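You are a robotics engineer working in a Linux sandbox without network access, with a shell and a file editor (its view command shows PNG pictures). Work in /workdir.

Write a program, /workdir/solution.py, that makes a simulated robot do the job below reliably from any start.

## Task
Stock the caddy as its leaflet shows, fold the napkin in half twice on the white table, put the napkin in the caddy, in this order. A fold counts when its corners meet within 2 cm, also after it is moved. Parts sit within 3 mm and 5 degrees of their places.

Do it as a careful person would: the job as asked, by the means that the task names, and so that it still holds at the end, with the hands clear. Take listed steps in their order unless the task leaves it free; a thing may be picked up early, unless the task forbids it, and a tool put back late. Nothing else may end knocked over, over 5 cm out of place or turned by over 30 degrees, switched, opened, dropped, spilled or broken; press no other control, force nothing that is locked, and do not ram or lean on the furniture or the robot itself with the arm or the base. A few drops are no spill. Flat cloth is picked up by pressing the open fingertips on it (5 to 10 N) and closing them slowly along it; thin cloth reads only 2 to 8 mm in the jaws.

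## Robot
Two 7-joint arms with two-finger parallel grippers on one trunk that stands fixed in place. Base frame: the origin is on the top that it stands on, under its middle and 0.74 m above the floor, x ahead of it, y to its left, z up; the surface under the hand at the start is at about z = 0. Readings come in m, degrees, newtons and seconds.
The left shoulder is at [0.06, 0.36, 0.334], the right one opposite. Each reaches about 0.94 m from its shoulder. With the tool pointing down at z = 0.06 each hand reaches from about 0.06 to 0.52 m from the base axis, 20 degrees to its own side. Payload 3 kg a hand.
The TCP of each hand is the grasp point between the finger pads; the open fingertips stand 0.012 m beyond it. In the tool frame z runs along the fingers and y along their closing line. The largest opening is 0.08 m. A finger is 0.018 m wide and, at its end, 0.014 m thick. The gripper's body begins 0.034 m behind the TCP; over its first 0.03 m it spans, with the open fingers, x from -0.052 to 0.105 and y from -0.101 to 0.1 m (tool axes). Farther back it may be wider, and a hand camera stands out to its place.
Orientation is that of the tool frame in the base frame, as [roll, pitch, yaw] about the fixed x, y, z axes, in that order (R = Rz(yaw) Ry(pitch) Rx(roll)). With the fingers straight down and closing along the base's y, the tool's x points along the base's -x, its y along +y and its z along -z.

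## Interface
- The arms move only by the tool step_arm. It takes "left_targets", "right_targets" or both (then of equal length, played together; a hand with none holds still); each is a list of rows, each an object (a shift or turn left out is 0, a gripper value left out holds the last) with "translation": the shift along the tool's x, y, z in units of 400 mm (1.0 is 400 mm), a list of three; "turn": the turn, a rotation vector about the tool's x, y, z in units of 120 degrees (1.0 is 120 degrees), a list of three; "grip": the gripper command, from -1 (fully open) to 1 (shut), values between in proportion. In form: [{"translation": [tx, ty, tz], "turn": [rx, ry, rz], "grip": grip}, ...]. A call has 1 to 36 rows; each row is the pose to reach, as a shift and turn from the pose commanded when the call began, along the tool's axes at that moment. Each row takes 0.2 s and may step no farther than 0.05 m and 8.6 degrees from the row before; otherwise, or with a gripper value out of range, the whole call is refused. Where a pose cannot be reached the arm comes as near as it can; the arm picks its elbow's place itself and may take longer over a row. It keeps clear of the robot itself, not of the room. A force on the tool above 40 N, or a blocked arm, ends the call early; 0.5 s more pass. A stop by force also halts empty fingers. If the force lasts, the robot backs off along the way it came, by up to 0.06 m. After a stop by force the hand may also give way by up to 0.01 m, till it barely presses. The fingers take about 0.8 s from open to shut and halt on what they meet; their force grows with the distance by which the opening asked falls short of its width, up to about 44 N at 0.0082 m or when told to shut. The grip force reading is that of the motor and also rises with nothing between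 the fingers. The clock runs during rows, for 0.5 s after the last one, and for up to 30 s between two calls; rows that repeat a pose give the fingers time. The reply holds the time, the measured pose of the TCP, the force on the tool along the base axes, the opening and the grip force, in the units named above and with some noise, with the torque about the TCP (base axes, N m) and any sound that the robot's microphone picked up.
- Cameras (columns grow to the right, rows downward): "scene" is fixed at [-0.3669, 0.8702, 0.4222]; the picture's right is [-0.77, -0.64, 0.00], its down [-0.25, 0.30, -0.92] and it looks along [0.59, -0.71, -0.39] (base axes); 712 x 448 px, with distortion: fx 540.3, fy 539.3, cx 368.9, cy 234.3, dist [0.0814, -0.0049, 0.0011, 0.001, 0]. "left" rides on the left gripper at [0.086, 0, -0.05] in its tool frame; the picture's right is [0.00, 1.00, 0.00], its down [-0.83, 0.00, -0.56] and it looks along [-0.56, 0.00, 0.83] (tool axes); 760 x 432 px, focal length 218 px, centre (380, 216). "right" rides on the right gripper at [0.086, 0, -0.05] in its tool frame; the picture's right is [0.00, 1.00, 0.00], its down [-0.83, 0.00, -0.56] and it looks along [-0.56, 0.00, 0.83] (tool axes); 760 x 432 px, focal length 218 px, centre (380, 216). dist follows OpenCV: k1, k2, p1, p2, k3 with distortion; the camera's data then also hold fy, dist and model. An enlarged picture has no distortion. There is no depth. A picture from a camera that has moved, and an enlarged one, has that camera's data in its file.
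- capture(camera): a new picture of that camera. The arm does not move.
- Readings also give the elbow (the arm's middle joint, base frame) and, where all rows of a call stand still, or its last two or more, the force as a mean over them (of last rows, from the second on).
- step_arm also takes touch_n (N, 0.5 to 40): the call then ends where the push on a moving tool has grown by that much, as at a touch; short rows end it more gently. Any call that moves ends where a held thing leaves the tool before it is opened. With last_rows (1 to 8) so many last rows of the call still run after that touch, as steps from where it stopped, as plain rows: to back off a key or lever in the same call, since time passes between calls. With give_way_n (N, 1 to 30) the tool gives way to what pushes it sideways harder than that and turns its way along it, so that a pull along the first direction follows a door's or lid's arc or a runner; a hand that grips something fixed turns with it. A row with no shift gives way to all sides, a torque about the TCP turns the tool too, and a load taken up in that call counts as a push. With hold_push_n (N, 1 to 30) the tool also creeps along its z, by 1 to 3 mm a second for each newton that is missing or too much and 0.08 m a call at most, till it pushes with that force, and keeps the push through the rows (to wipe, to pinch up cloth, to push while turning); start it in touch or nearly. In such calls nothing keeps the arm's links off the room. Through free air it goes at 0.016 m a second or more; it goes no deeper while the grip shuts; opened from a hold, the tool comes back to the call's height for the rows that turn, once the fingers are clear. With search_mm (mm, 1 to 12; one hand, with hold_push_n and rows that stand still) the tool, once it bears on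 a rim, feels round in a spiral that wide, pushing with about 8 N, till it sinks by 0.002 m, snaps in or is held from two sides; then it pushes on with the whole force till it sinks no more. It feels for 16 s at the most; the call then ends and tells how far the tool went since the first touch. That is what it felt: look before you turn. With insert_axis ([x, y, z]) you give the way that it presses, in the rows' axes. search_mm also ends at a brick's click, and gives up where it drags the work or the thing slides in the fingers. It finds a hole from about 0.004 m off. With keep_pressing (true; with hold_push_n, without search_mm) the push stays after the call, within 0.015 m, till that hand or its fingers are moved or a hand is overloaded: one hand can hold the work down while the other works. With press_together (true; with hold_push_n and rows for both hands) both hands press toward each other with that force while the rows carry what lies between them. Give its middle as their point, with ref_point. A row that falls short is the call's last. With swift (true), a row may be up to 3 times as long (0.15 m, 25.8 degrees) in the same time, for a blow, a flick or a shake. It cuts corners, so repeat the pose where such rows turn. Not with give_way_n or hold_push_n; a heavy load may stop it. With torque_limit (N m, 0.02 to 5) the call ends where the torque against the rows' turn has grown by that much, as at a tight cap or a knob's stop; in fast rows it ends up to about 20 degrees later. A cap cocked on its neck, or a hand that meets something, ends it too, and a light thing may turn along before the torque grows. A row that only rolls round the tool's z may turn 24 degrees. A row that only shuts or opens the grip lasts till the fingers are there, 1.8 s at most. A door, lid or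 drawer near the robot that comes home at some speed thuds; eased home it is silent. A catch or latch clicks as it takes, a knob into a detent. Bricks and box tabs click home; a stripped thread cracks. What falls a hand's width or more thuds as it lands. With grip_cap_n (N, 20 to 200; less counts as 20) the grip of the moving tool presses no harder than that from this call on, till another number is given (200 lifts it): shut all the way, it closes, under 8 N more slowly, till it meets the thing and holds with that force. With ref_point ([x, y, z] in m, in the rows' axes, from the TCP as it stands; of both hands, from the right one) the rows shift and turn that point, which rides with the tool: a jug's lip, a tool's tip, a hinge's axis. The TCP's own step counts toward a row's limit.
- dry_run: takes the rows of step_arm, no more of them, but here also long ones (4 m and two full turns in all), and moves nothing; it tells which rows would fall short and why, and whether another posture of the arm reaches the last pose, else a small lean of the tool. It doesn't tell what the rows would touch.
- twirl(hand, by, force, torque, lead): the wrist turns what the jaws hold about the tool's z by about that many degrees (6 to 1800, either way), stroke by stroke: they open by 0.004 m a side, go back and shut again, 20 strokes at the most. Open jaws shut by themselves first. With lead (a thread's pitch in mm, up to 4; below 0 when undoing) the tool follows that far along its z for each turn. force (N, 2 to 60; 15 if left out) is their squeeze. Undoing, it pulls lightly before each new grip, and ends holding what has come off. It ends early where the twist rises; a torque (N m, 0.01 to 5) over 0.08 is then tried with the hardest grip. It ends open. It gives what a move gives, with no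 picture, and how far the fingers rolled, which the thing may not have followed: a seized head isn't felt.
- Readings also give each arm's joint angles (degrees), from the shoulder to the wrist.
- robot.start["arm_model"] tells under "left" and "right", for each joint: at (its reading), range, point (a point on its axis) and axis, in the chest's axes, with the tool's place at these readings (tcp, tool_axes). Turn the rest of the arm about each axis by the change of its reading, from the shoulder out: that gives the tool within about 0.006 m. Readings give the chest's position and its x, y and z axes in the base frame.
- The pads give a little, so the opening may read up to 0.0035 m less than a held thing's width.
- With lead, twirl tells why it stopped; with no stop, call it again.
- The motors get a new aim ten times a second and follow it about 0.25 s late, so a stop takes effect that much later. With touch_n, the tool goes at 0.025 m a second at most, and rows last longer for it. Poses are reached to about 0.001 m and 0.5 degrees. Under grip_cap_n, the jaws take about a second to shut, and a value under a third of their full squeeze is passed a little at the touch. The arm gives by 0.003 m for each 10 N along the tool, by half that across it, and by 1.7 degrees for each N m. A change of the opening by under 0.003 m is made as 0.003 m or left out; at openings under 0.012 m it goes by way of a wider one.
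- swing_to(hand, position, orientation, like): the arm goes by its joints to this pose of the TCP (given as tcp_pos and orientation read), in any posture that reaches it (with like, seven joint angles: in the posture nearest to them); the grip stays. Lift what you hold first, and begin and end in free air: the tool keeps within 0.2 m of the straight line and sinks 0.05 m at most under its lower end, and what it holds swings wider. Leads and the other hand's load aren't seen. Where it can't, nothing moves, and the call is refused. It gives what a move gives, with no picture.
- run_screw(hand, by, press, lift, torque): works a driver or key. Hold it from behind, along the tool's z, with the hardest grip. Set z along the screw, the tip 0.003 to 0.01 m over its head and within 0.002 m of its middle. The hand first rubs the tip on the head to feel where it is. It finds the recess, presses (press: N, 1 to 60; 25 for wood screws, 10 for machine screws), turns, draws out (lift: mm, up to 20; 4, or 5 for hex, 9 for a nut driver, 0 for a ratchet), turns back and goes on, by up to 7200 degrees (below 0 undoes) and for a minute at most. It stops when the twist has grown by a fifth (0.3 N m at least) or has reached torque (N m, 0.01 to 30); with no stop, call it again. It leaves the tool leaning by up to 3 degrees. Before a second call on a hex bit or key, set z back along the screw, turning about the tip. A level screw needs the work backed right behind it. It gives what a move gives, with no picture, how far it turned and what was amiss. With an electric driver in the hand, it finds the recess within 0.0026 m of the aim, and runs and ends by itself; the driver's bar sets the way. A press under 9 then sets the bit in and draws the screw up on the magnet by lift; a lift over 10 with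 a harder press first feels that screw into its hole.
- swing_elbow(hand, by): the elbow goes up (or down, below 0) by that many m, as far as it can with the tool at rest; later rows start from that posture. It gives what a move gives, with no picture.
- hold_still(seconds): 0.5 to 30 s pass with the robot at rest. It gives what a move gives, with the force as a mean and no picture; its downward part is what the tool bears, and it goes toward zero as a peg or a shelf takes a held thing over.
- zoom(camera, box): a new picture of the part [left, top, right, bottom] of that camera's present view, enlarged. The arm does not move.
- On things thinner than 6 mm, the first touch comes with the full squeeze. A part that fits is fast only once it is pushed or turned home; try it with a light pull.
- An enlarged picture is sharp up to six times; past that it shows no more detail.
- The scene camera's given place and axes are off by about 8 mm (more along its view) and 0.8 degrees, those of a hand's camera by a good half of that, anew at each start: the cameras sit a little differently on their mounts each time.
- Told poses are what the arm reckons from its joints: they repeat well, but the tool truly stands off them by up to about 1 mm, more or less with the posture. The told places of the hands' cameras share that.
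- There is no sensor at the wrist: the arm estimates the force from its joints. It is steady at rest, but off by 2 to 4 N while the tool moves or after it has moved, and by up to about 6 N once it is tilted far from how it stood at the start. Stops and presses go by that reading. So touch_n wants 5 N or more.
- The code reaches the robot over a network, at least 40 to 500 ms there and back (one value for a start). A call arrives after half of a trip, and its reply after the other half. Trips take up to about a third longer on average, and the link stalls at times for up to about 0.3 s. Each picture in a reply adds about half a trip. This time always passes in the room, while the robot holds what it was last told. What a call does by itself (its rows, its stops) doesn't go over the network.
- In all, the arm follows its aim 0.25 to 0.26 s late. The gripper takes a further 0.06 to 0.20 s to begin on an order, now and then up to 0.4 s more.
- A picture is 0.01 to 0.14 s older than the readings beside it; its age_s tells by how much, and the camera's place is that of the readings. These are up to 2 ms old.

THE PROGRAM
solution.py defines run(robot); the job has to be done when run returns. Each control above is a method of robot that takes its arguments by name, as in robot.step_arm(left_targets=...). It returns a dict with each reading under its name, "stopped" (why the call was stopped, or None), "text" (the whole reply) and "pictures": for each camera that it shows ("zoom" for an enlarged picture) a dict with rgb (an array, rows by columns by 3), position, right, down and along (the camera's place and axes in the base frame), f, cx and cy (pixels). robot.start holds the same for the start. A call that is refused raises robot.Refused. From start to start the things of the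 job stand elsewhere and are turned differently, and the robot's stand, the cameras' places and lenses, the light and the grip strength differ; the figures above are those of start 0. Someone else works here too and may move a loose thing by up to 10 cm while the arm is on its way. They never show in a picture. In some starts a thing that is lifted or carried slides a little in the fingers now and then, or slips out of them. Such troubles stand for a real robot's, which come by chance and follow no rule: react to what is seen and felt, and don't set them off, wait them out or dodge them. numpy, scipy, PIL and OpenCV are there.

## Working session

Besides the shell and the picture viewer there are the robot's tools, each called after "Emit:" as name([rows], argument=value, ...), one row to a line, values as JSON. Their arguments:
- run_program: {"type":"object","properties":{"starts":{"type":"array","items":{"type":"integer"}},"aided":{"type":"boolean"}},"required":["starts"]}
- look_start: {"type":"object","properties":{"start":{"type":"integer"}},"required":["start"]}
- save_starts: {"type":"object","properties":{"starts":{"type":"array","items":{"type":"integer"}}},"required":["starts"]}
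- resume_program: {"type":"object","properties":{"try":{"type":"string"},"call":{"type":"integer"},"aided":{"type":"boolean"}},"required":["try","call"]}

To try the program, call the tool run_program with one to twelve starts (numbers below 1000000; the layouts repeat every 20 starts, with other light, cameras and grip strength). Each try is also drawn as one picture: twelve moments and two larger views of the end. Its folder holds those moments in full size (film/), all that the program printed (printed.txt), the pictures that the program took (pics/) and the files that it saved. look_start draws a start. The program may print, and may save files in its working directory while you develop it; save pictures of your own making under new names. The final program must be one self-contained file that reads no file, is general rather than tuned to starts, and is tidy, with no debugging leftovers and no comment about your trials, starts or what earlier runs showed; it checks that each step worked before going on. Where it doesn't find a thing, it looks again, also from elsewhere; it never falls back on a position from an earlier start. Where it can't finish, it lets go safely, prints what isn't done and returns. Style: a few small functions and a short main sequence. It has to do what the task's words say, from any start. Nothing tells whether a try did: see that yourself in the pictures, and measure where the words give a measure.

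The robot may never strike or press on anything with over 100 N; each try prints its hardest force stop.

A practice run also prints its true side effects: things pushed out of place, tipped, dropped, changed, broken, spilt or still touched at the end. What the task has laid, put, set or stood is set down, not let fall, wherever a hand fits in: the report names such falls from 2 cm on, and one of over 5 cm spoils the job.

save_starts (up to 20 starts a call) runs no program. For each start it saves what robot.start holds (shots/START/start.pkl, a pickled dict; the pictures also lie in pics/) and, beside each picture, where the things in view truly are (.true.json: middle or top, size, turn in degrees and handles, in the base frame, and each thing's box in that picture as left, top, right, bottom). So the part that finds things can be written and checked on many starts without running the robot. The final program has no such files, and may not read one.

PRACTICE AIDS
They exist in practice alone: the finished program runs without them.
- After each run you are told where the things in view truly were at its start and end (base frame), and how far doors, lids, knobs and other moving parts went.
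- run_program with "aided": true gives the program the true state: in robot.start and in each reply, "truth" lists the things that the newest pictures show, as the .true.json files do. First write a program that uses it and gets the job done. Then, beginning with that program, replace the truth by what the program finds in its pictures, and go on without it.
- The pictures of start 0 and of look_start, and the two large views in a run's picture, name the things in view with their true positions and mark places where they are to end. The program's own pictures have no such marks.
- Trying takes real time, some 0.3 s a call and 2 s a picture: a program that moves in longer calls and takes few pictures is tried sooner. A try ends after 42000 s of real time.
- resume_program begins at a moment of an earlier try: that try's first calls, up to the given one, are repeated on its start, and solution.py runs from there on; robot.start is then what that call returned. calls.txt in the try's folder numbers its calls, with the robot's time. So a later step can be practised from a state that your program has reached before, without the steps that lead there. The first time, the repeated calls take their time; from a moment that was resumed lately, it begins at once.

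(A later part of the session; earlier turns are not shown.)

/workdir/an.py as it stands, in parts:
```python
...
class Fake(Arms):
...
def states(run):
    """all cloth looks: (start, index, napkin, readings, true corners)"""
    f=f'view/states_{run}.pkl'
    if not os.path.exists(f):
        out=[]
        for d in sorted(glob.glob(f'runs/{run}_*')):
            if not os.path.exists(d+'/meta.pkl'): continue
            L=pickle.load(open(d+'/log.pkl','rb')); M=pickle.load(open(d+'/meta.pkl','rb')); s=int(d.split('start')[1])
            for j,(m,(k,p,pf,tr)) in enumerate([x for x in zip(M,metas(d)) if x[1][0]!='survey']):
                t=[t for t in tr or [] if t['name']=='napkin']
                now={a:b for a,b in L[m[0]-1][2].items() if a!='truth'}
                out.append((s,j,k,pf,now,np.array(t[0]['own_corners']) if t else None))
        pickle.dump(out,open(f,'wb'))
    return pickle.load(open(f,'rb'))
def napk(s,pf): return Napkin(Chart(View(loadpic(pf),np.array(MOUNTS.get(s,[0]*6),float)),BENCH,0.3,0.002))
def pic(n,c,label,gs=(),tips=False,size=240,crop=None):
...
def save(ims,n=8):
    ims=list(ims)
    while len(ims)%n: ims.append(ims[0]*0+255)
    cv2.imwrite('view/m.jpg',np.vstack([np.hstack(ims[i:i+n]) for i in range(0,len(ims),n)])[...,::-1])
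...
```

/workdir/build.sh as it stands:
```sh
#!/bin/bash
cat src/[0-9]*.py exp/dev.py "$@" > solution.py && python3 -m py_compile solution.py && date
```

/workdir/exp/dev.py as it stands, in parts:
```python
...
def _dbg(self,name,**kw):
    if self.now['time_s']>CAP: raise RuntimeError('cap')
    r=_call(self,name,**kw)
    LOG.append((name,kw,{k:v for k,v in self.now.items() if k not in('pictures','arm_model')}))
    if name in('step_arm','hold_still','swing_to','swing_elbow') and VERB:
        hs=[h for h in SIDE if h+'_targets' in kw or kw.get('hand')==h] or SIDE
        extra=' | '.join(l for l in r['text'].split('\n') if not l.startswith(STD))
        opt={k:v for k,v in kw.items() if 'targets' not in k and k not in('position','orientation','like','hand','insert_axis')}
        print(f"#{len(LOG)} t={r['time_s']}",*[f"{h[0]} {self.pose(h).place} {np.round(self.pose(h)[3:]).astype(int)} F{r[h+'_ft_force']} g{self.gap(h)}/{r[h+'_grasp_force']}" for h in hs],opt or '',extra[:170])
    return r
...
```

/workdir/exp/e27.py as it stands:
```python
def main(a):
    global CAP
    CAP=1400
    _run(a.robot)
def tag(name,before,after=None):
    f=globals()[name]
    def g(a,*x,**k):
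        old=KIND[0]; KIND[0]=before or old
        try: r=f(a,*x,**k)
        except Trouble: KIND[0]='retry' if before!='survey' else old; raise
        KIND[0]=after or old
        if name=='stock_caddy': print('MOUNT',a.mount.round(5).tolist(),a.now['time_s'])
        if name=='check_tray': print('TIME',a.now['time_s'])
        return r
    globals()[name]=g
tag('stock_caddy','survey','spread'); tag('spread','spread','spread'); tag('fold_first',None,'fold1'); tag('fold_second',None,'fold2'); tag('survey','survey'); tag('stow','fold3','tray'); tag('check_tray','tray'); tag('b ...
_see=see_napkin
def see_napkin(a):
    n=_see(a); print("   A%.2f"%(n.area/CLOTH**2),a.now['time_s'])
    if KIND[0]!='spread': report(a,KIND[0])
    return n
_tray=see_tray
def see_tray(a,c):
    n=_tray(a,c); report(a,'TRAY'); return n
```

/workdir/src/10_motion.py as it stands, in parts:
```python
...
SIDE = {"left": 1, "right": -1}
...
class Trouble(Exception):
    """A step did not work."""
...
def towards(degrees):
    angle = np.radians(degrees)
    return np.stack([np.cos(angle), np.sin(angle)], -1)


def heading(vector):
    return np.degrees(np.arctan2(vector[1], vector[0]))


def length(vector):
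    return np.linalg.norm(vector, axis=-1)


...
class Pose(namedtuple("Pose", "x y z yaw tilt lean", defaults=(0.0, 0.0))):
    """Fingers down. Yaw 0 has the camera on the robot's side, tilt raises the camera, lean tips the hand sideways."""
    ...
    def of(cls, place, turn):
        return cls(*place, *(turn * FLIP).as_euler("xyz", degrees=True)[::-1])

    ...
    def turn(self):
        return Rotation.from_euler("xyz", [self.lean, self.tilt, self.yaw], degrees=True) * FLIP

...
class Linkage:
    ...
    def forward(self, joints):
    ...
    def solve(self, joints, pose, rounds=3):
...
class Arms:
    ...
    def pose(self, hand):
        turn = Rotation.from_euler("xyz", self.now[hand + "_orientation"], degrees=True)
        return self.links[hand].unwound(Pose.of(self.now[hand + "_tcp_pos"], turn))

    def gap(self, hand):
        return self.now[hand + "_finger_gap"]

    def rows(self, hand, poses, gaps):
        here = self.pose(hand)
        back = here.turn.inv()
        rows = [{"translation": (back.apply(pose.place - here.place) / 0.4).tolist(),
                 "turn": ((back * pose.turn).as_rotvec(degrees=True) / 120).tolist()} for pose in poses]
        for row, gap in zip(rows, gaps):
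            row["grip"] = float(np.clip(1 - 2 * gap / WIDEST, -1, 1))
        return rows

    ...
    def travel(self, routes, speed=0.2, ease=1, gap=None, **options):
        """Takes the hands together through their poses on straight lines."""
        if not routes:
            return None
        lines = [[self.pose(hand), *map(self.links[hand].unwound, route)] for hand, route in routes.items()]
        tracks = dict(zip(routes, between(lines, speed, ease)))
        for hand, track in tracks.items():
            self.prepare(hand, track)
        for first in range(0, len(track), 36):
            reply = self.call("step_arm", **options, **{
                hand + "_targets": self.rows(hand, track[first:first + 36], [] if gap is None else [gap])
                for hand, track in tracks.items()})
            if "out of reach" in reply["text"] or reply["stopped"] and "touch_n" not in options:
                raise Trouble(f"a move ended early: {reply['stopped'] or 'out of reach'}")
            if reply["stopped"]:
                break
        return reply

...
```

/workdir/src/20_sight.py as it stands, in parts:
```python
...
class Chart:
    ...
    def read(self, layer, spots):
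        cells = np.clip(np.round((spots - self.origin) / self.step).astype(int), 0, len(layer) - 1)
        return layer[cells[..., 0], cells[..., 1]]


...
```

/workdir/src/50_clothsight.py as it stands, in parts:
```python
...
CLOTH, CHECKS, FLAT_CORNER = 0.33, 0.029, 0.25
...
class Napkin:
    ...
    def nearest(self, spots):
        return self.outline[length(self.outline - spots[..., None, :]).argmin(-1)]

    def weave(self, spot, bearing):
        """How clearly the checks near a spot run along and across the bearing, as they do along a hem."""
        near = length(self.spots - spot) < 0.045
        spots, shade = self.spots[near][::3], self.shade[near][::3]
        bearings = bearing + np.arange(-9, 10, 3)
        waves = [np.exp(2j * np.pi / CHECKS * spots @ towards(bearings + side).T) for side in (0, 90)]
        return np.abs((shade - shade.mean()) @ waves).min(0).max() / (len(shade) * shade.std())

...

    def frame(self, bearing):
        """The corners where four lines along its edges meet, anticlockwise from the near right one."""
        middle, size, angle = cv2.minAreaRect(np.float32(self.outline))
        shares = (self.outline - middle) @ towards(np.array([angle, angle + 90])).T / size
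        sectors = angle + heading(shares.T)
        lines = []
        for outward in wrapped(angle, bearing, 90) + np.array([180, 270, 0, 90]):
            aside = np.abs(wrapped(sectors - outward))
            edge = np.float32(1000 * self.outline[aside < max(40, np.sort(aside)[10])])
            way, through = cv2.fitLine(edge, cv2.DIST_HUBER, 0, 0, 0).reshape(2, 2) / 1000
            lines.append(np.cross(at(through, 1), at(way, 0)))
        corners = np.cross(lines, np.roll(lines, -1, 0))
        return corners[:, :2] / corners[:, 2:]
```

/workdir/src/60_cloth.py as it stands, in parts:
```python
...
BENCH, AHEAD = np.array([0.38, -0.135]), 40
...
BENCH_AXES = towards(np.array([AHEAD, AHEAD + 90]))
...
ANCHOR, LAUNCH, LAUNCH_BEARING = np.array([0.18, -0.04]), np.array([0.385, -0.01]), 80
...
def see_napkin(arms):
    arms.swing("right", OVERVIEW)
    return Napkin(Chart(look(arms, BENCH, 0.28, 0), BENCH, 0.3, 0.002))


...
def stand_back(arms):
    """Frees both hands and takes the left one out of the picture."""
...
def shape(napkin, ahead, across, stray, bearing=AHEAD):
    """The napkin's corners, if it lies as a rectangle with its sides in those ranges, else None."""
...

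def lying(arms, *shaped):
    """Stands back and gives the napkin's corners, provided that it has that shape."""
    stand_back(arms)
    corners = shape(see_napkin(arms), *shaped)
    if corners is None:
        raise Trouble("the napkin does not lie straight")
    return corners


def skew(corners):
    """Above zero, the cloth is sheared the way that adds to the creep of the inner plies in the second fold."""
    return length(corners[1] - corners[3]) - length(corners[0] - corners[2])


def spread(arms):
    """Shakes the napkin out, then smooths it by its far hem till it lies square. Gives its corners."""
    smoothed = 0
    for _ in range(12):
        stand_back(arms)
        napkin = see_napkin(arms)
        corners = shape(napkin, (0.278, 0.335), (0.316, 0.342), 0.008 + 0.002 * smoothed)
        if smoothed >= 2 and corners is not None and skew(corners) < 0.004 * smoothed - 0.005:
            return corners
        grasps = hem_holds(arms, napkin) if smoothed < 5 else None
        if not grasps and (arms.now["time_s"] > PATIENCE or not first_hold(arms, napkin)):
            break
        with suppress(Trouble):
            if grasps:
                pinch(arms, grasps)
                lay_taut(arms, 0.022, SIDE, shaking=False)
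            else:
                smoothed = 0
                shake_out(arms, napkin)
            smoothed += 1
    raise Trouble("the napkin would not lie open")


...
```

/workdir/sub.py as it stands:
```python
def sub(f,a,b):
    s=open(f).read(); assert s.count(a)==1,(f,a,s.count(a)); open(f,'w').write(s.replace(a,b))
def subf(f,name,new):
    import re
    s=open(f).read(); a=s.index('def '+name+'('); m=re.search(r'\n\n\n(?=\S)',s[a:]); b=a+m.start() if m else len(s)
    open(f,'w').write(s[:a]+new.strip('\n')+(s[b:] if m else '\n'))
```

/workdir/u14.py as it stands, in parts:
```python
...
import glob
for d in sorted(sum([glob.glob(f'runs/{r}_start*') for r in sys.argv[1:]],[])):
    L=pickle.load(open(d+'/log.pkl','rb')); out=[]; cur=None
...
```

View /workdir/view/m.jpg

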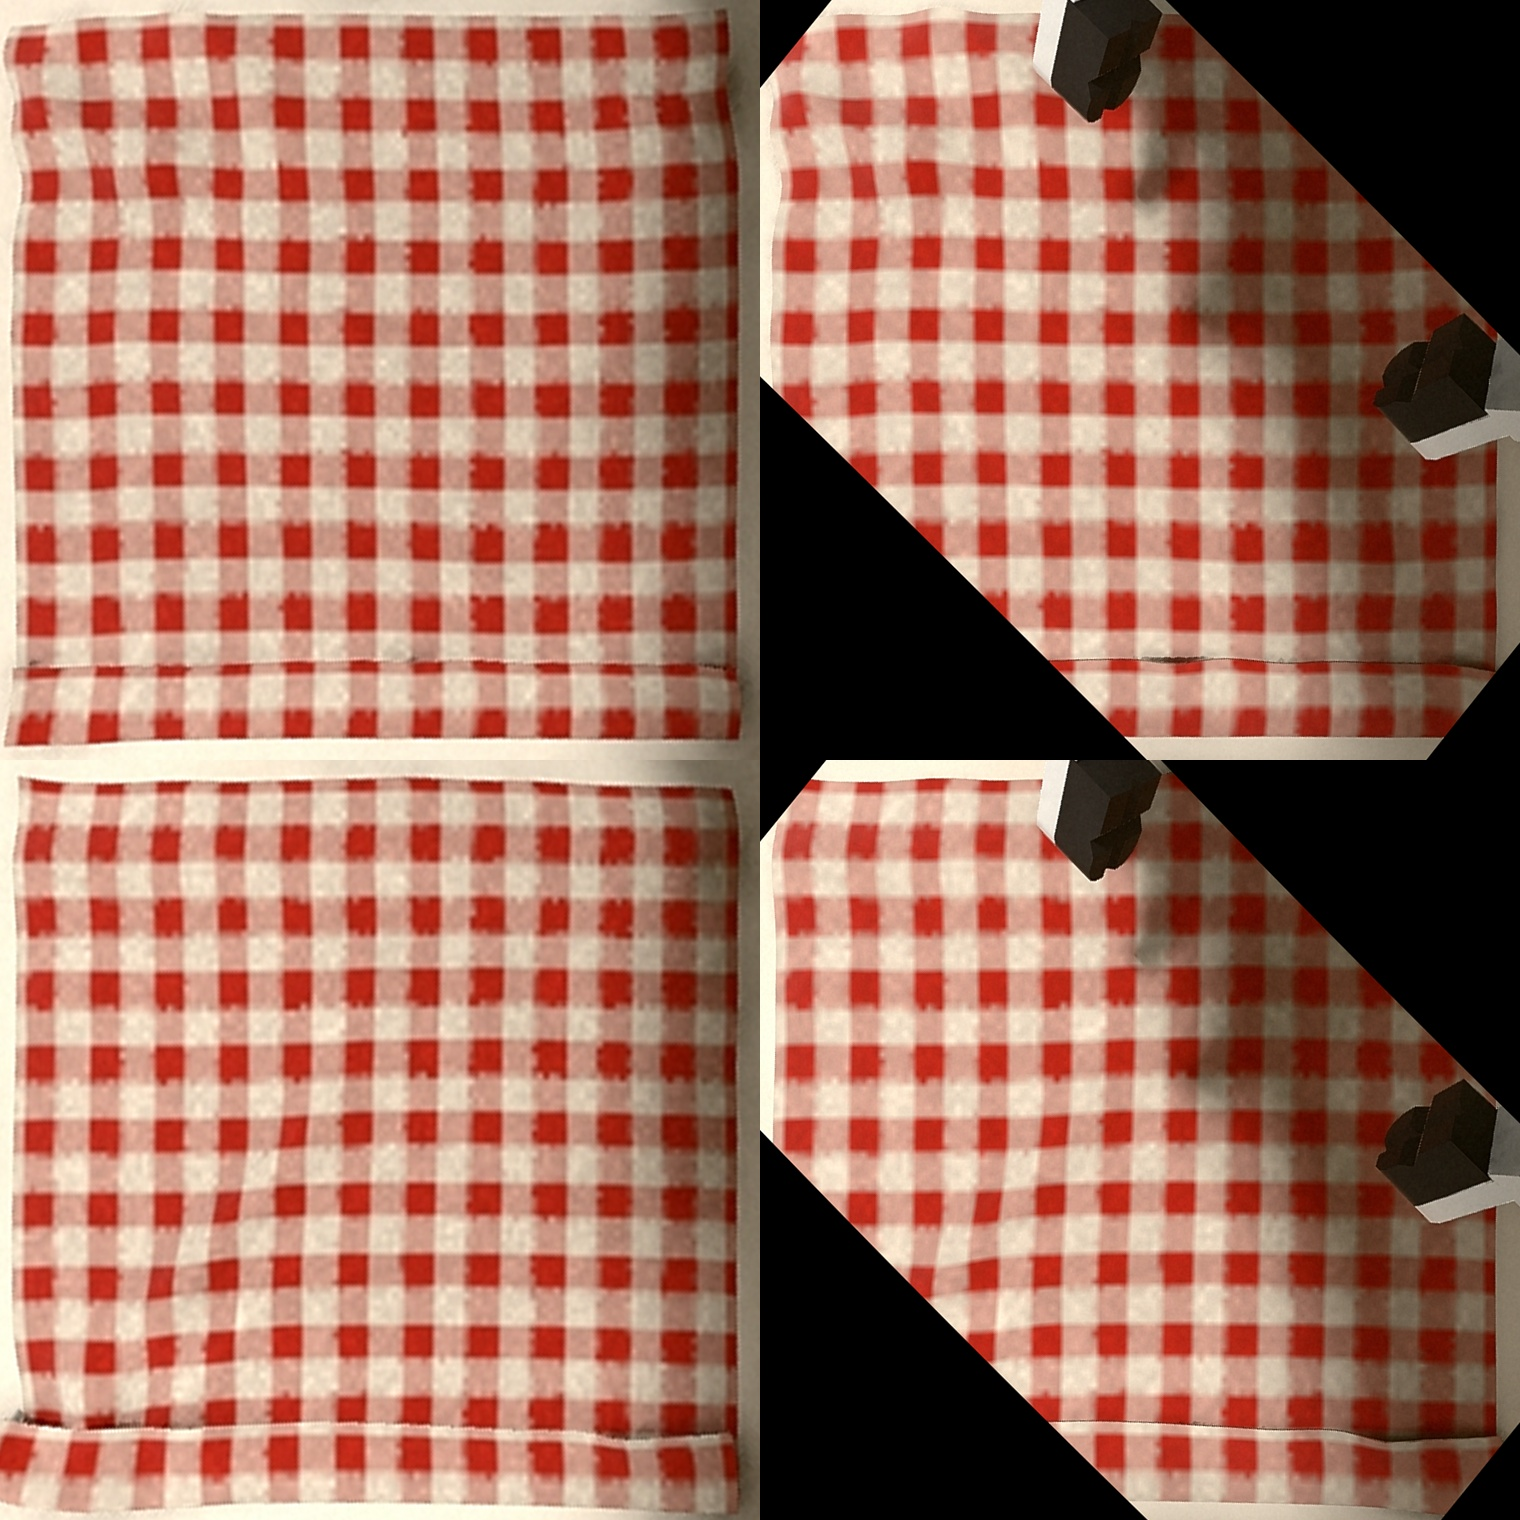

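```bash
cd /workdir; cat > u19.py <<'E'
from an import *
import io,contextlib
def hem_shade(n,a,b):
    spots,inward=n.nearest(np.linspace(a,b,60)[6:-6]),towards(heading(b-a)+90)
    outer,inner=(n.chart.read(n.chart.logs[...,1],spots+d*inward).mean() for d in(0.009,0.024))
    return inner-outer
for run in sys.argv[1:]:
    S=states(run)
    for st in sorted({s[0] for s in S}):
        out=[]
        for s,j,k,pf,now,c in S:
            if s!=st: continue
            if k!='spread' or c is None or now['left_finger_gap']<0.03: continue
            try: n=napk(s,pf)
            except Exception: continue
            if n.area<0.72*CLOTH**2: continue
            a=(c[:,:2]-BENCH)@BENCH_AXES.T; fl=np.argmax(a[:,0]+a[:,1])
            with contextlib.redirect_stdout(io.StringIO()):
                q=n.frame(AHEAD); ok=shape(n,(0.278,0.335),(0.316,0.342),0.02) is not None
            if ok:
                r,f,l=[hem_shade(n,q[i],q[i+1]) for i in range(3)]
                out.append(f"{fl}({100*r:.0f} {100*f:.0f} {100*l:.0f}){'' if (f*(l-r)>0)==(fl%2==0) else '!!!'}")
        print(run,st,' '.join(out))
E
python3 u19.py 108 109 112
```

```text
108 66 2(-65 73 70) 3(-64 -73 68)
108 67 2(-54 62 57) 3(-71 -68 67) 2(-51 63 59)
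108 68 3(-57 -73 60) 2(-61 72 66) 1(90 71 -66)
108 69 2(-66 71 66)
108 70 2(-58 63 59) 2(-61 65 58) 2(-65 66 56) 1(-55 -64 57)
108 71 1(-61 -63 62)
108 72 2(-57 68 66)
108 73 2(-61 66 65) 3(-61 -67 66) 0(98 -69 -65)
108 74 2(-65 70 59) 2(-66 70 62)
108 75 0(97 -70 -63) 3(93 69 -66) 1(-62 -70 61)
108 76 1(-59 -67 63) 2(-64 67 58)
108 77 2(-52 64 60)
109 79 0(93 -65 -61)
109 80 0(76 -65 -58) 0(84 -66 -57)
109 81 
109 82 2(-54 66 61)
109 83 0(105 -72 -74)
109 84 2(-64 66 58)
109 85 1(102 66 -62)
109 86 2(-60 73 68)
109 87 
109 88 2(-65 66 57) 2(-82 72 64)
112 90 
112 91 3(96 67 -58) 3(90 68 -59)
112 92 2(-58 68 62)
112 93 2(-51 67 64)
112 94 0(89 -65 -61) 3(73 70 -65) 0(90 -66 -62)
112 95 0(95 -69 -66)
112 96 0(79 -67 -60) 3(74 68 -64) 0(88 -63 -59)
112 97 3(-76 -75 66)
112 98 0(97 -72 -63)
112 99 0(110 -70 -60) 1(87 75 -70)
112 100 2(-59 69 64) 1(-64 -65 62) 2(-60 69 62) 1(-67 -59 64)
112 101 1(-65 -65 64) 2(-61 68 63)
```

```bash
cd /workdir && cat > u20.py <<'E'
from an import *
import io,contextlib
for run in sys.argv[1:]:
    S=states(run)
    for st in sorted({s[0] for s in S}):
        out=[]
        for s,j,k,pf,now,c in S:
            if s!=st or k not in('fold1','fold2','fold3'): continue
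            try: n=napk(s,pf)
            except Exception: continue
            q=n.frame(AHEAD); m=q.mean(0); b=heading(q[1]-q[0])
            w=[n.weave(x+0.05*towards(heading(m-x)),b) for x in [*q]]+[n.weave(m,b)]
            g=sorted(cdist(c,c)[np.triu_indices(4,1)]); g=g[1] if k=='fold1' else g[-1]
            out.append(f"{k[-1]}:{100*min(w):.0f}@{np.argmin(w)}/{1000*g:.0f}")
        if out: print(run,st,' '.join(out))
E
python3 u20.py 108 109 112
```

```text
108 66 1:31@2/26 2:40@2/34 3:40@3/33
108 67 1:35@1/9 2:41@3/17 3:41@2/16 1:36@1/3
108 68 1:38@1/12 2:41@3/13 3:41@3/13 1:39@1/9 2:14@0/53
108 69 1:35@1/26 2:41@1/26 3:41@1/27
108 70 1:34@1/12 2:42@3/17 3:41@3/17 3:42@3/16 3:42@3/17 1:39@0/15
108 71 1:39@1/20 2:40@2/20 3:40@2/21
108 72 1:38@1/17 2:39@3/16 3:40@3/15
108 73 1:39@1/7 2:24@3/29 3:22@2/29 1:36@1/11 2:36@1/23 3:36@1/24
108 74 1:38@1/7 2:40@2/9 3:40@3/9
108 75 1:36@2/11 2:38@2/8 3:37@1/8
108 76 1:38@0/24 2:39@2/23 3:40@2/24
108 77 1:36@1/6 2:40@2/22 3:41@1/22
109 79 1:33@1/9 1:33@1/10 2:41@1/14 3:40@1/14
109 80 1:37@1/14 1:38@1/14 2:38@3/15 3:36@3/15
109 82 1:35@1/14 1:35@1/14 2:41@3/12 3:41@1/13
109 83 1:36@1/7 1:38@1/6 2:36@1/14 3:38@1/14
109 84 1:37@1/9 1:38@1/9 2:39@3/16 3:39@3/17
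109 85 1:30@0/18
109 86 1:38@1/8 1:37@1/7 2:40@2/21 3:41@3/21
109 88 1:38@1/5 1:38@1/5 1:39@1/8 1:40@1/7 2:39@3/19 3:39@3/18
112 91 1:39@1/5 1:39@0/5 2:19@1/140 3:18@1/135 3:18@1/137 3:21@1/137
112 92 1:36@1/11 1:37@1/10 2:38@3/11 3:39@3/12
112 93 1:34@1/12 1:33@1/12 2:41@3/13 3:41@3/13
112 94 1:37@1/26 1:38@1/26 2:41@3/19 3:38@0/19
112 95 1:38@1/8 1:38@1/9 2:39@2/12 3:39@2/13
112 96 1:37@1/10 1:38@1/7 2:40@3/15 3:39@3/15
112 97 1:38@2/18 1:37@2/17 2:11@2/93
112 98 1:36@1/21 1:37@1/19
112 99 1:38@1/29 1:39@0/29 2:36@2/25 3:37@2/25
112 101 1:36@1/9 1:36@1/9 2:37@1/20 3:28@1/20
```

```bash
cd /workdir && python3 - <<'E'
from sub import *
sub('src/50_clothsight.py','''    def frame(self, bearing):''','''    def red_edged(self, first, last):
        """Whether the print runs out in a narrow red strip along this hem. At the opposite hem it does not."""
        spots, inward = self.nearest(np.linspace(first, last)[5:-5]), towards(heading(last - first) + 90)
        outer, inner = (self.chart.read(self.chart.logs[..., 1], spots + depth * inward) for depth in (0.009, 0.024))
        return outer.mean() > inner.mean()

    def smooth(self, corners):
        """Whether the checks run undisturbed near all of these corners."""
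        return all(self.weave(corner + 0.05 * towards(heading(corners.mean(0) - corner)),
                              heading(corners[1] - corners[0])) > 0.26 for corner in corners)

    def frame(self, bearing):''')
subf('src/60_cloth.py','lying','''def lying(arms, *shaped):
    """Stands back and gives the napkin's corners, provided that it lies smooth and has that shape."""
    stand_back(arms)
    napkin = see_napkin(arms)
    corners = shape(napkin, *shaped)
    if corners is None or not napkin.smooth(corners):
        raise Trouble("the napkin does not lie straight")
    return corners
''')
subf('src/60_cloth.py','skew','''def right_way_round(napkin, corners):
    """Two opposite corners of the cloth curl easily. They end between and under the plies if these hems end alike."""
    return napkin.red_edged(*corners[1:3]) == napkin.red_edged(*corners[2:])
''')
sub('src/60_cloth.py',"skew(corners) < 0.004 * smoothed - 0.005:","right_way_round(napkin, corners):")
E
grep -n -A8 "^def right_way_round" src/60_cloth.py; cat u8.py; ./build.sh exp/mounts.py exp/cl.py exp/e27.py; python3 u8.py 112 90 100
```

```text
381:def right_way_round(napkin, corners):
382-    """Two opposite corners of the cloth curl easily. They end between and under the plies if these hems end alike."""
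383-    return napkin.red_edged(*corners[1:3]) == napkin.red_edged(*corners[2:])
384-
385-
386-def spread(arms):
387-    """Shakes the napkin out, then smooths it by its far hem till it lies square. Gives its corners."""
388-    smoothed = 0
389-    for _ in range(12):
from an import *
# spread stories: run start...
run=sys.argv[1]; S=states(run); ims=[]; N=10
for spec in sys.argv[2:]:
    st,*r=map(int,spec.split(':')); lo,hi=(r+[0,99][len(r):]); d=f'runs/{run}_start{st}'
    M=[m for m in pickle.load(open(d+'/meta.pkl','rb')) if m[1]!='survey']; P=pinches(d)
    for s,j,k,pf,now,c in S:
        if s!=st or not lo<=j<hi or k=='hang1': continue
        ch=Chart(View(loadpic(pf),np.array(MOUNTS.get(s,[0]*6),float)),BENCH+(0,0.02),0.3,0.002,0.002)
        im=np.ascontiguousarray(ch.rgb.astype(np.uint8)); nx=M[j+1][0] if j+1<len(M) else 1e9
        for i,h,g,gap in P:
            if M[j][0]<=i<nx: a=towards(g.yaw+90)*0.03; cv2.line(im,px(ch,g.spot-a),px(ch,g.spot+a),(0,200,0) if h=='right' else (0,120,255),4)
        if c is not None:
            for i,q in enumerate(c): cv2.circle(im,px(ch,q),3,(0,0,255),-1); cv2.putText(im,str(i),px(ch,q),0,0.55,(0,0,255),2)
        cv2.putText(im,f"{s}/{j} {k[:5]} {now['time_s']:.0f}",(3,292),0,0.65,(0,90,0),2); ims.append(cv2.resize(im,(200,200),interpolation=cv2.INTER_AREA))
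    while len(ims)%N: ims.append(ims[0]*0+255)
save(ims,N)
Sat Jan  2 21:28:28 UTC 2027
```

View /workdir/view/m.jpg

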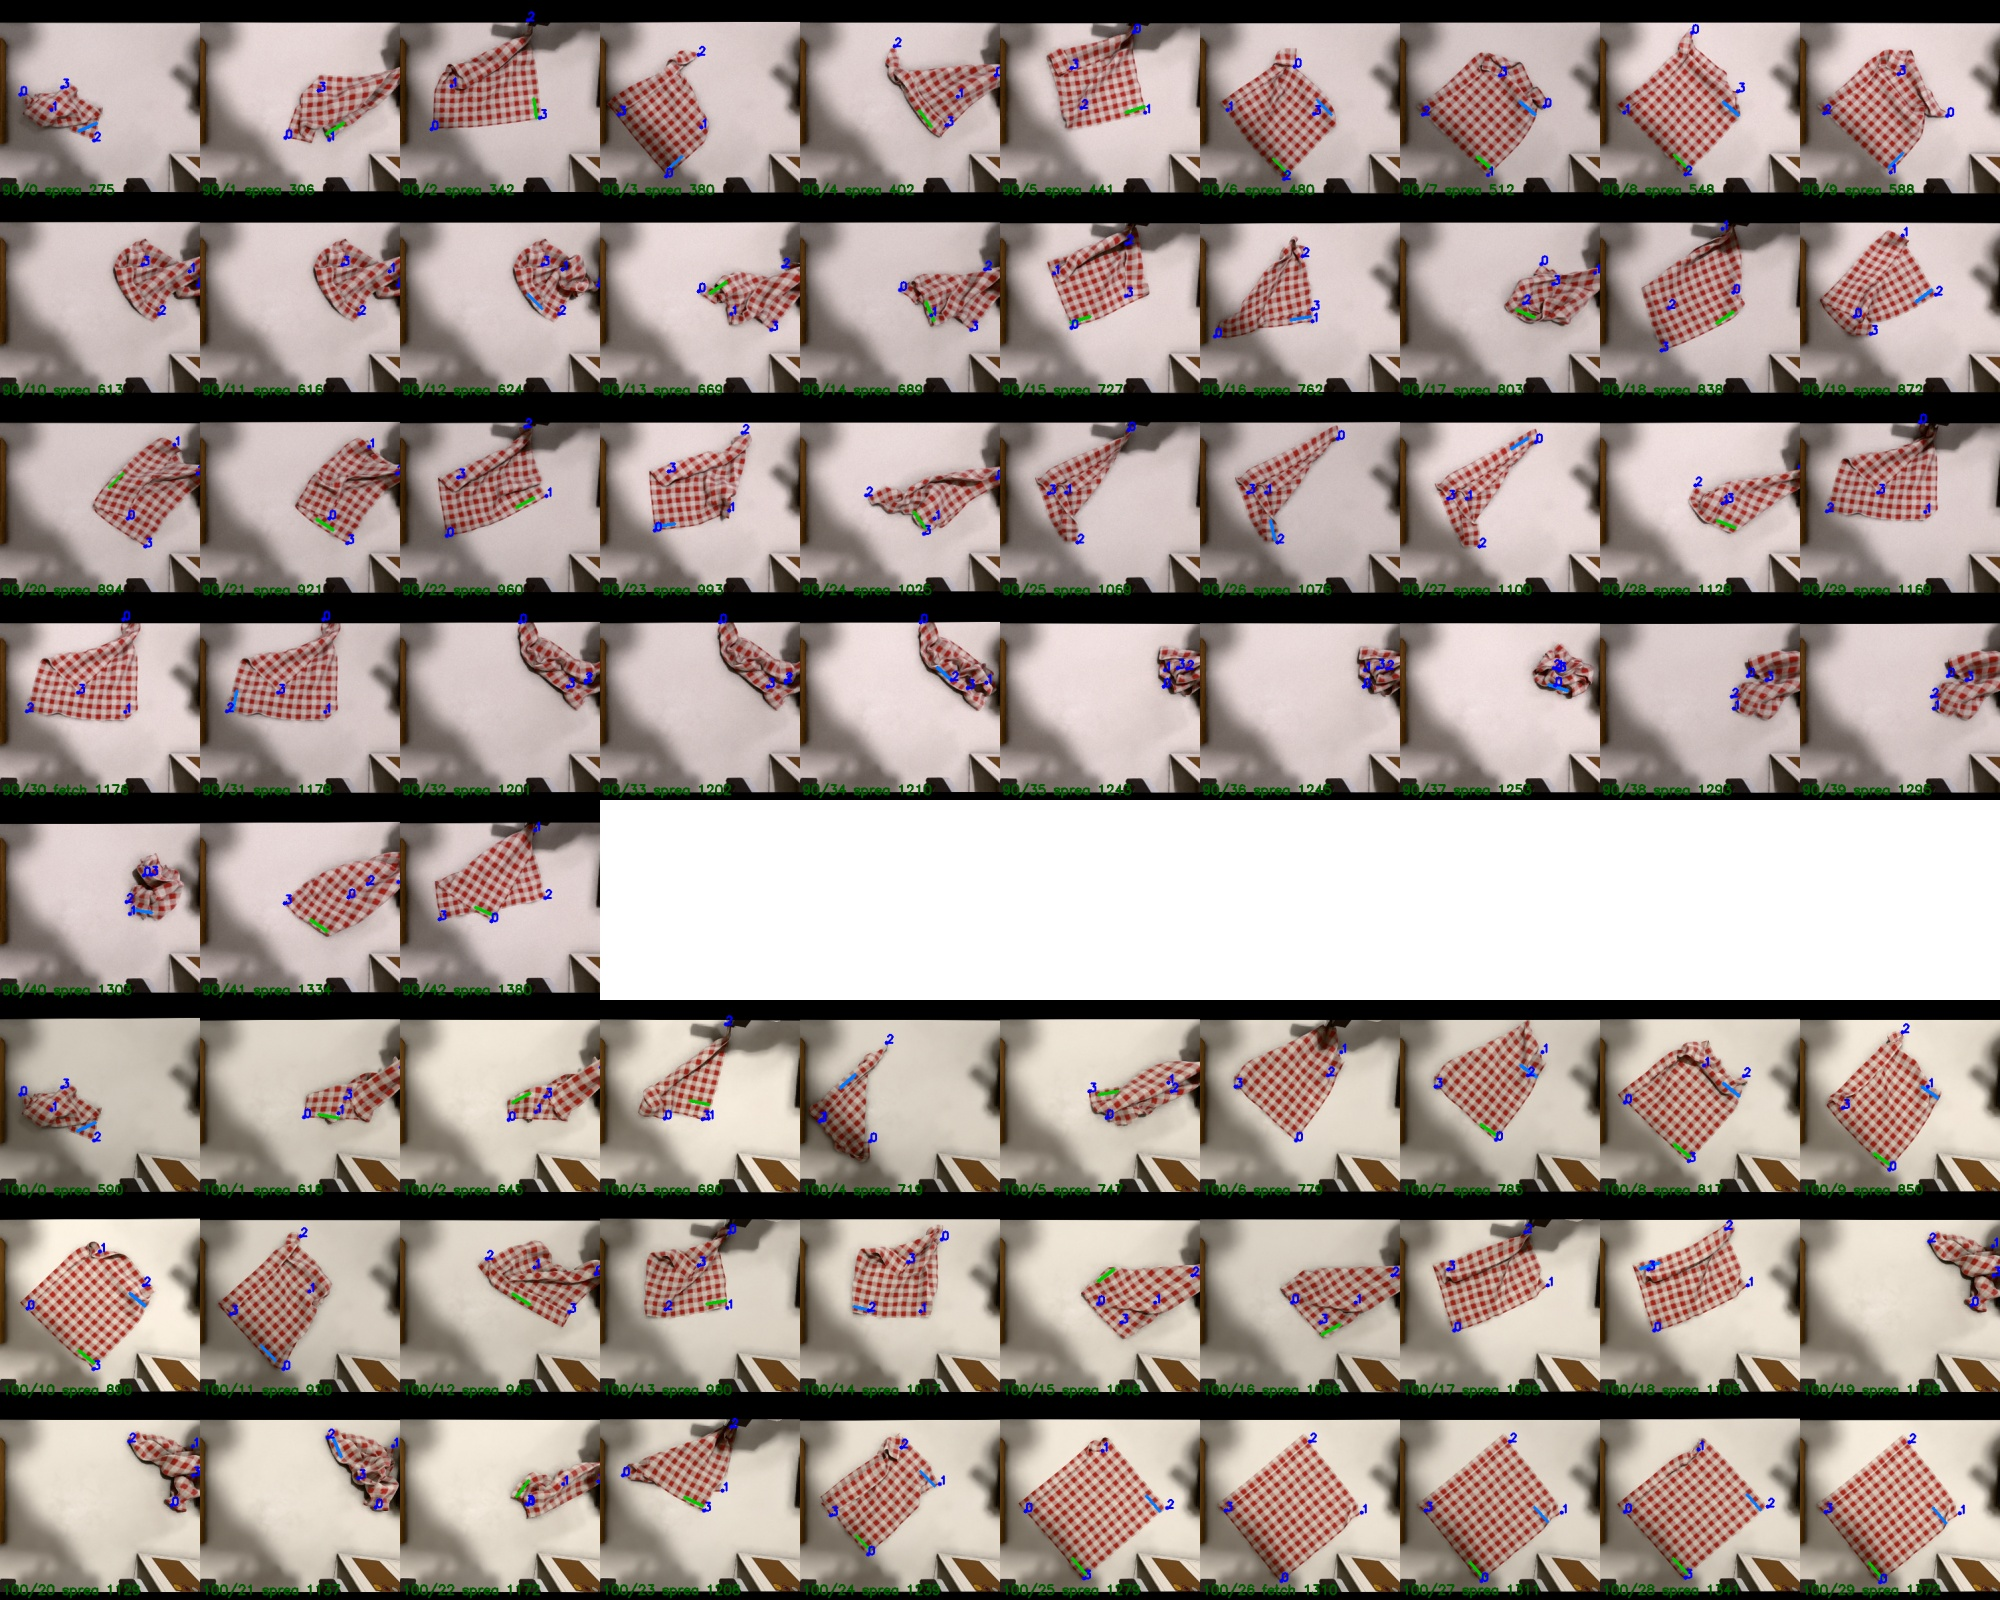

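```bash
cd /workdir && cat > u21.py <<'E'
from an import *
for d in sorted(sum([glob.glob(f'runs/{r}_start*') for r in sys.argv[1:]],[])):
    L=pickle.load(open(d+'/log.pkl','rb'))
    for i,(n,kw,now) in enumerate(L):
        if 'out of reach' in now['text'] and n=='step_arm':
            a,b=Fake(L[i-1][2]),Fake(now); s=''
            for h in SIDE:
                if h+'_targets' in kw:
                    r=kw[h+'_targets'][-1]; p=a.pose(h); goal=Pose.of(p.place+p.turn.apply(0.4*np.array(r['translation'])),p.turn*Rotation.from_rotvec(120*np.array(r['turn']),degrees=True))
                    f=lambda p:f"{np.round(1000*p.place).astype(int).tolist()}{np.round(p[3:]).astype(int).tolist()}".replace(' ','')
                    s+=f"\n   {h[0]} {f(p)} -> {f(goal)} got {f(b.pose(h))} J{np.round(now[h+'_joint angles']).astype(int).tolist()}"
            t=now['text']; k=t.index('out of reach')
            print(d[5:],i+1,now['time_s'],t[max(0,k-60):k+150].split('\n')[0 if '\n' not in t[max(0,k-60):k] else 1],s)
E
python3 u21.py 112 | cut -c1-230; grep -c "swing_to was refused" runs/112_*/printed.txt; python3 -c "
from an import *
print(LK['left'].model['range'],LK['right'].model['range'])"
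```

```text
112_start100 534 1006.3 left_elbow: [0.08, 0.2651, 0.6459] 
   l [180,-40,50][-10,0,0] -> [384,-7,350][-53,0,0] got [194,-37,124][-13,0,0] J[107, 3, -35, 153, 4, 25, 56]
   r [386,-67,15][191,-2,0] -> [519,-169,350][148,0,0] got [399,-76,98][187,-2,0] J[-22, 21, 57, 146, -36, 29, -122]
112_start90 272 540.9 left_elbow: [0.1581, 0.1309, 0.545] 
   l [259,-171,22][-53,0,0] -> [232,-194,42][-53,0,0] got [240,-186,27][-53,0,0] J[65, 35, 6, 120, -8, 26, 25]
   r [398,-338,23][-53,0,0] -> [371,-361,43][-53,0,0] got [378,-354,30][-53,0,0] J[4, 13, -1, 167, 5, 0, 51]
112_start90 291 581.0 left_elbow: [0.1669, 0.1341, 0.5442] 
   l [260,-172,23][-50,0,0] -> [233,-195,43][-50,0,0] got [253,-178,22][-50,0,0] J[62, 36, 7, 120, -10, 25, 27]
   r [399,-338,22][-50,0,0] -> [372,-360,42][-50,0,0] got [388,-347,23][-50,0,0] J[3, 16, 1, 165, 8, -1, 46]
112_start90 452 978.6 left_elbow: [0.089, 0.284, 0.65] 
   l [180,-40,51][-10,0,0] -> [384,-7,350][-60,0,0] got [207,-34,141][-17,0,0] J[84, 0, -15, 153, 0, 27, 52]
   r [388,-40,15][207,0,0] -> [519,-169,350][157,0,0] got [413,-63,121][199,0,0] J[4, 10, 34, 145, -12, 27, -150]
112_start95 269 486.9 left_elbow: [0.088, 0.2859, 0.6509] 
   l [180,-41,50][-10,0,0] -> [379,-2,350][-70,0,0] got [206,-32,142][-19,0,0] J[83, 0, -14, 153, 0, 28, 51]
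   r [406,-1,16][99,0,0] -> [524,-174,350][39,0,0] got [430,-32,122][89,0,0] J[34, 13, 7, 138, -4, 29, -45]
112_start95 344 662.1 left_elbow: [0.0922, 0.2649, 0.6449] 
   l [180,-41,50][-10,0,0] -> [383,-7,350][-65,0,0] got [192,-38,120][-13,0,0] J[71, 3, 1, 153, 0, 24, 58]
   r [389,-24,15][207,0,0] -> [520,-169,350][153,0,0] got [401,-37,99][203,0,0] J[-21, 28, 59, 140, -47, 34, -126]
112_start98 271 521.8 left_elbow: [0.1719, 0.236, 0.615] 
   l [330,140,250][-45,0,0] -> [387,-75,130][-32,0,0] got [384,-67,134][-33,0,0] J[44, 16, 9, 130, -4, 34, 23]
112_start98 322 643.5 left_elbow: [0.0961, 0.241, 0.6362] 
   l [180,-40,50][-10,0,0] -> [381,-4,350][-73,0,0] got [182,-40,94][-11,0,0] J[73, 8, 0, 153, 0, 20, 62]
   r [391,7,15][189,0,0] -> [522,-172,350][126,0,0] got [396,2,72][187,0,0] J[26, 21, 18, 138, -16, 23, -128]
112_start98 325 648.1 left_elbow: [0.0489, 0.2279, 0.633] 
   l [182,-40,64][-11,0,0] -> [213,-14,150][-11,0,0] got [182,-40,95][-11,0,0] J[120, 11, -43, 152, 21, 21, 47]
   r [396,2,76][187,0,0] -> [426,27,150][-173,0,0] got [396,2,116][187,0,0] J[24, 14, 22, 139, -11, 29, -132]
112_start99 199 370.7 left_elbow: [0.0879, 0.2851, 0.6509] 
   l [180,-40,50][-10,0,0] -> [379,-2,350][-68,0,0] got [207,-33,142][-19,0,0] J[80, 0, -10, 153, 0, 28, 51]
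   r [407,-7,15][29,0,0] -> [524,-174,350][-30,0,0] got [430,-36,121][19,0,0] J[35, 12, 6, 139, -2, 28, 23]
112_start99 304 625.0 left_elbow: [0.1641, 0.1349, 0.5471] 
   l [261,-171,21][-49,0,0] -> [234,-193,41][-49,0,0] got [240,-189,33][-49,0,0] J[62, 35, 9, 119, -11, 27, 31]
   r [400,-338,22][-49,0,0] -> [373,-361,42][-49,0,0] got [373,-360,42][-49,0,0] J[1, 10, 0, 169, 5, 1, 45]
runs/112_start100/printed.txt:1
runs/112_start101/printed.txt:0
runs/112_start90/printed.txt:1
runs/112_start91/printed.txt:0
runs/112_start92/printed.txt:0
runs/112_start93/printed.txt:0
runs/112_start94/printed.txt:0
runs/112_start95/printed.txt:0
runs/112_start96/printed.txt:0
runs/112_start97/printed.txt:0
runs/112_start98/printed.txt:1
runs/112_start99/printed.txt:0
[[-164.  164.]
 [ -99.   99.]
 [-164.  164.]
 [   6.  174.]
 [-164.  164.]
 [ -33.  179.]
 [-209.  119.]] [[-164.  164.]
 [ -99.   99.]
 [-164.  164.]
 [   6.  174.]
 [-164.  164.]
 [ -33.  179.]
 [-209.  119.]]
```

```bash
cd /workdir && cat > u22.py <<'E'
from an import *
def chain(h,j):
    tcp,tool,ax,P=LK[h].forward(np.array(j,float)); return P,tcp
def seg(a,b,n=12): return np.linspace(a,b,n)
def dist(jl,jr):
    (Pl,tl),(Pr,tr)=chain('left',jl),chain('right',jr)
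    L=np.vstack([seg(Pl[3],Pl[5]),seg(Pl[5],Pl[6]),seg(Pl[6],(Pl[6]+tl)/2)]); R=np.vstack([seg(Pr[0],Pr[3]),seg(Pr[3],Pr[5]),seg(Pr[5],Pr[6]),seg(Pr[6],(Pr[6]+tr)/2)])
    D=cdist(L,R); i,j=np.unravel_index(D.argmin(),D.shape); return round(1000*D.min()),int(i),int(j)
if __name__=='__main__':
  for d in sorted(sum([glob.glob(f'runs/{r}_start*') for r in sys.argv[1:]],[])):
    L=pickle.load(open(d+'/log.pkl','rb'))
    for i,(n,kw,now) in enumerate(L):
        if n!='step_arm' or 'left_targets' not in kw or 'right_targets' not in kw: continue
        a=Fake(L[i-1][2]); bad='out of reach' in now['text']
        if length(a.pose('left').spot-ANCHOR)<0.01 and len(kw['left_targets'])>8:
            J={h:np.array(a.now[h+'_joint angles']) for h in SIDE}; ds=[]
            for k in range(10):
                for h in SIDE:
                    r=kw[h+'_targets'][k]; p=a.pose(h); J[h]=LK[h].solve(J[h],Pose.of(p.place+p.turn.apply(0.4*np.array(r['translation'])),p.turn*Rotation.from_rotvec(120*np.array(r['turn']),degrees=True)))
                ds.append(dist(J['left'],J['right']))
            print(d[5:],i+1,'BAD' if bad else '   ',np.round(1000*a.pose('right').spot).astype(int),round(a.pose('right').yaw),min(ds),np.argmin([x[0] for x in ds]),dist(now['left_joint angles'],now['right_joint angles']) if bad else '')
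        elif bad: print(d[5:],i+1,'other',dist(now['left_joint angles'],now['right_joint angles']))
E
python3 u22.py 112 | sort -k3,3 | head -50
```

```text
112_start100 406     [ 387 -115] -12 (214, 23, 30) 7 
112_start100 628     [ 385 -134] -26 (217, 23, 30) 8 
112_start90 358     [ 439 -173] 18 (265, 23, 27) 5 
112_start90 624     [ 414 -161] -24 (241, 23, 30) 8 
112_start91 269     [ 408 -119] -24 (219, 23, 29) 7 
112_start92 202     [ 420 -145] -17 (238, 23, 29) 7 
112_start96 217     [ 400 -142] 64 (220, 23, 29) 5 
112_start97 211     [ 394 -108] 82 (206, 23, 28) 3 
112_start97 260     [ 393 -108] -4 (214, 23, 28) 5 
112_start98 247     [ 385 -160] 20 (218, 23, 31) 8 
112_start98 388     [ 375 -114] 4 (203, 23, 30) 8 
112_start98 583     [ 395 -115] -3 (215, 23, 29) 6 
112_start98 196     [398 -94] -7 (208, 23, 26) 2 
112_start95 379     [400 -58] 80 (186, 23, 25) 0 
112_start90 200     [404 -10] 98 (184, 23, 23) 0 
112_start97 503     [404 -53] 86 (189, 23, 25) 0 
112_start98 542     [404 -98] -1 (210, 23, 27) 4 
112_start90 237     [409  -9] 17 (185, 23, 23) 2 
112_start98 501     [410 -52] 6 (193, 23, 25) 0 
112_start101 210     [420 -75] 0 (207, 23, 25) 2 
112_start96 326     [424 -82] -6 (212, 23, 23) 0 
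112_start94 224     [431 -44] 12 (207, 23, 23) 2 
112_start99 272     [431 -63] 3 (211, 23, 23) 3 
112_start90 399     [434 -40] 34 (208, 23, 23) 2 
112_start93 196     [438 -99] -4 (227, 23, 23) 2 
112_start97 544     [471 -83] -8 (246, 23, 23) 3 
112_start100 534 BAD [386 -67] 191 (185, 23, 27) 3 (207, 23, 31)
112_start90 452 BAD [388 -40] 207 (185, 23, 28) 4 (191, 23, 28)
112_start95 269 BAD [406  -1] 99 (182, 23, 23) 2 (192, 23, 26)
112_start95 344 BAD [389 -24] 207 (184, 23, 27) 4 (204, 23, 31)
112_start98 322 BAD [391   7] 189 (182, 23, 26) 3 (190, 23, 26)
112_start99 199 BAD [407  -7] 29 (183, 23, 23) 2 (191, 23, 26)
112_start90 272 other (198, 23, 28)
112_start90 291 other (196, 23, 28)
112_start98 325 other (202, 23, 28)
112_start99 304 other (201, 23, 28)
```

```bash
cd /workdir && cat > u23.py <<'E'
from an import *
ims=[]
for run in sys.argv[1:]:
    S=states(run)
    for i,(s,j,k,pf,now,c) in enumerate(S[:-1]):
        a=Fake(now)
        if k=='spread' and a.gap('left')<0.01 and length(a.pose('left').spot-ANCHOR)<0.01 and S[i+1][0]==s and S[i+1][4]['time_s']-now['time_s']>25:
            s,j2,k,pf,now2,c=S[i+1]; n=napk(s,pf)
            if n.area>0.55*CLOTH**2: ims.append(pic(n,c,f'{s}/{j2}',size=220))
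print(len(ims)); save(ims,9)
E
python3 u23.py 108 109 112
```

```text
61
```

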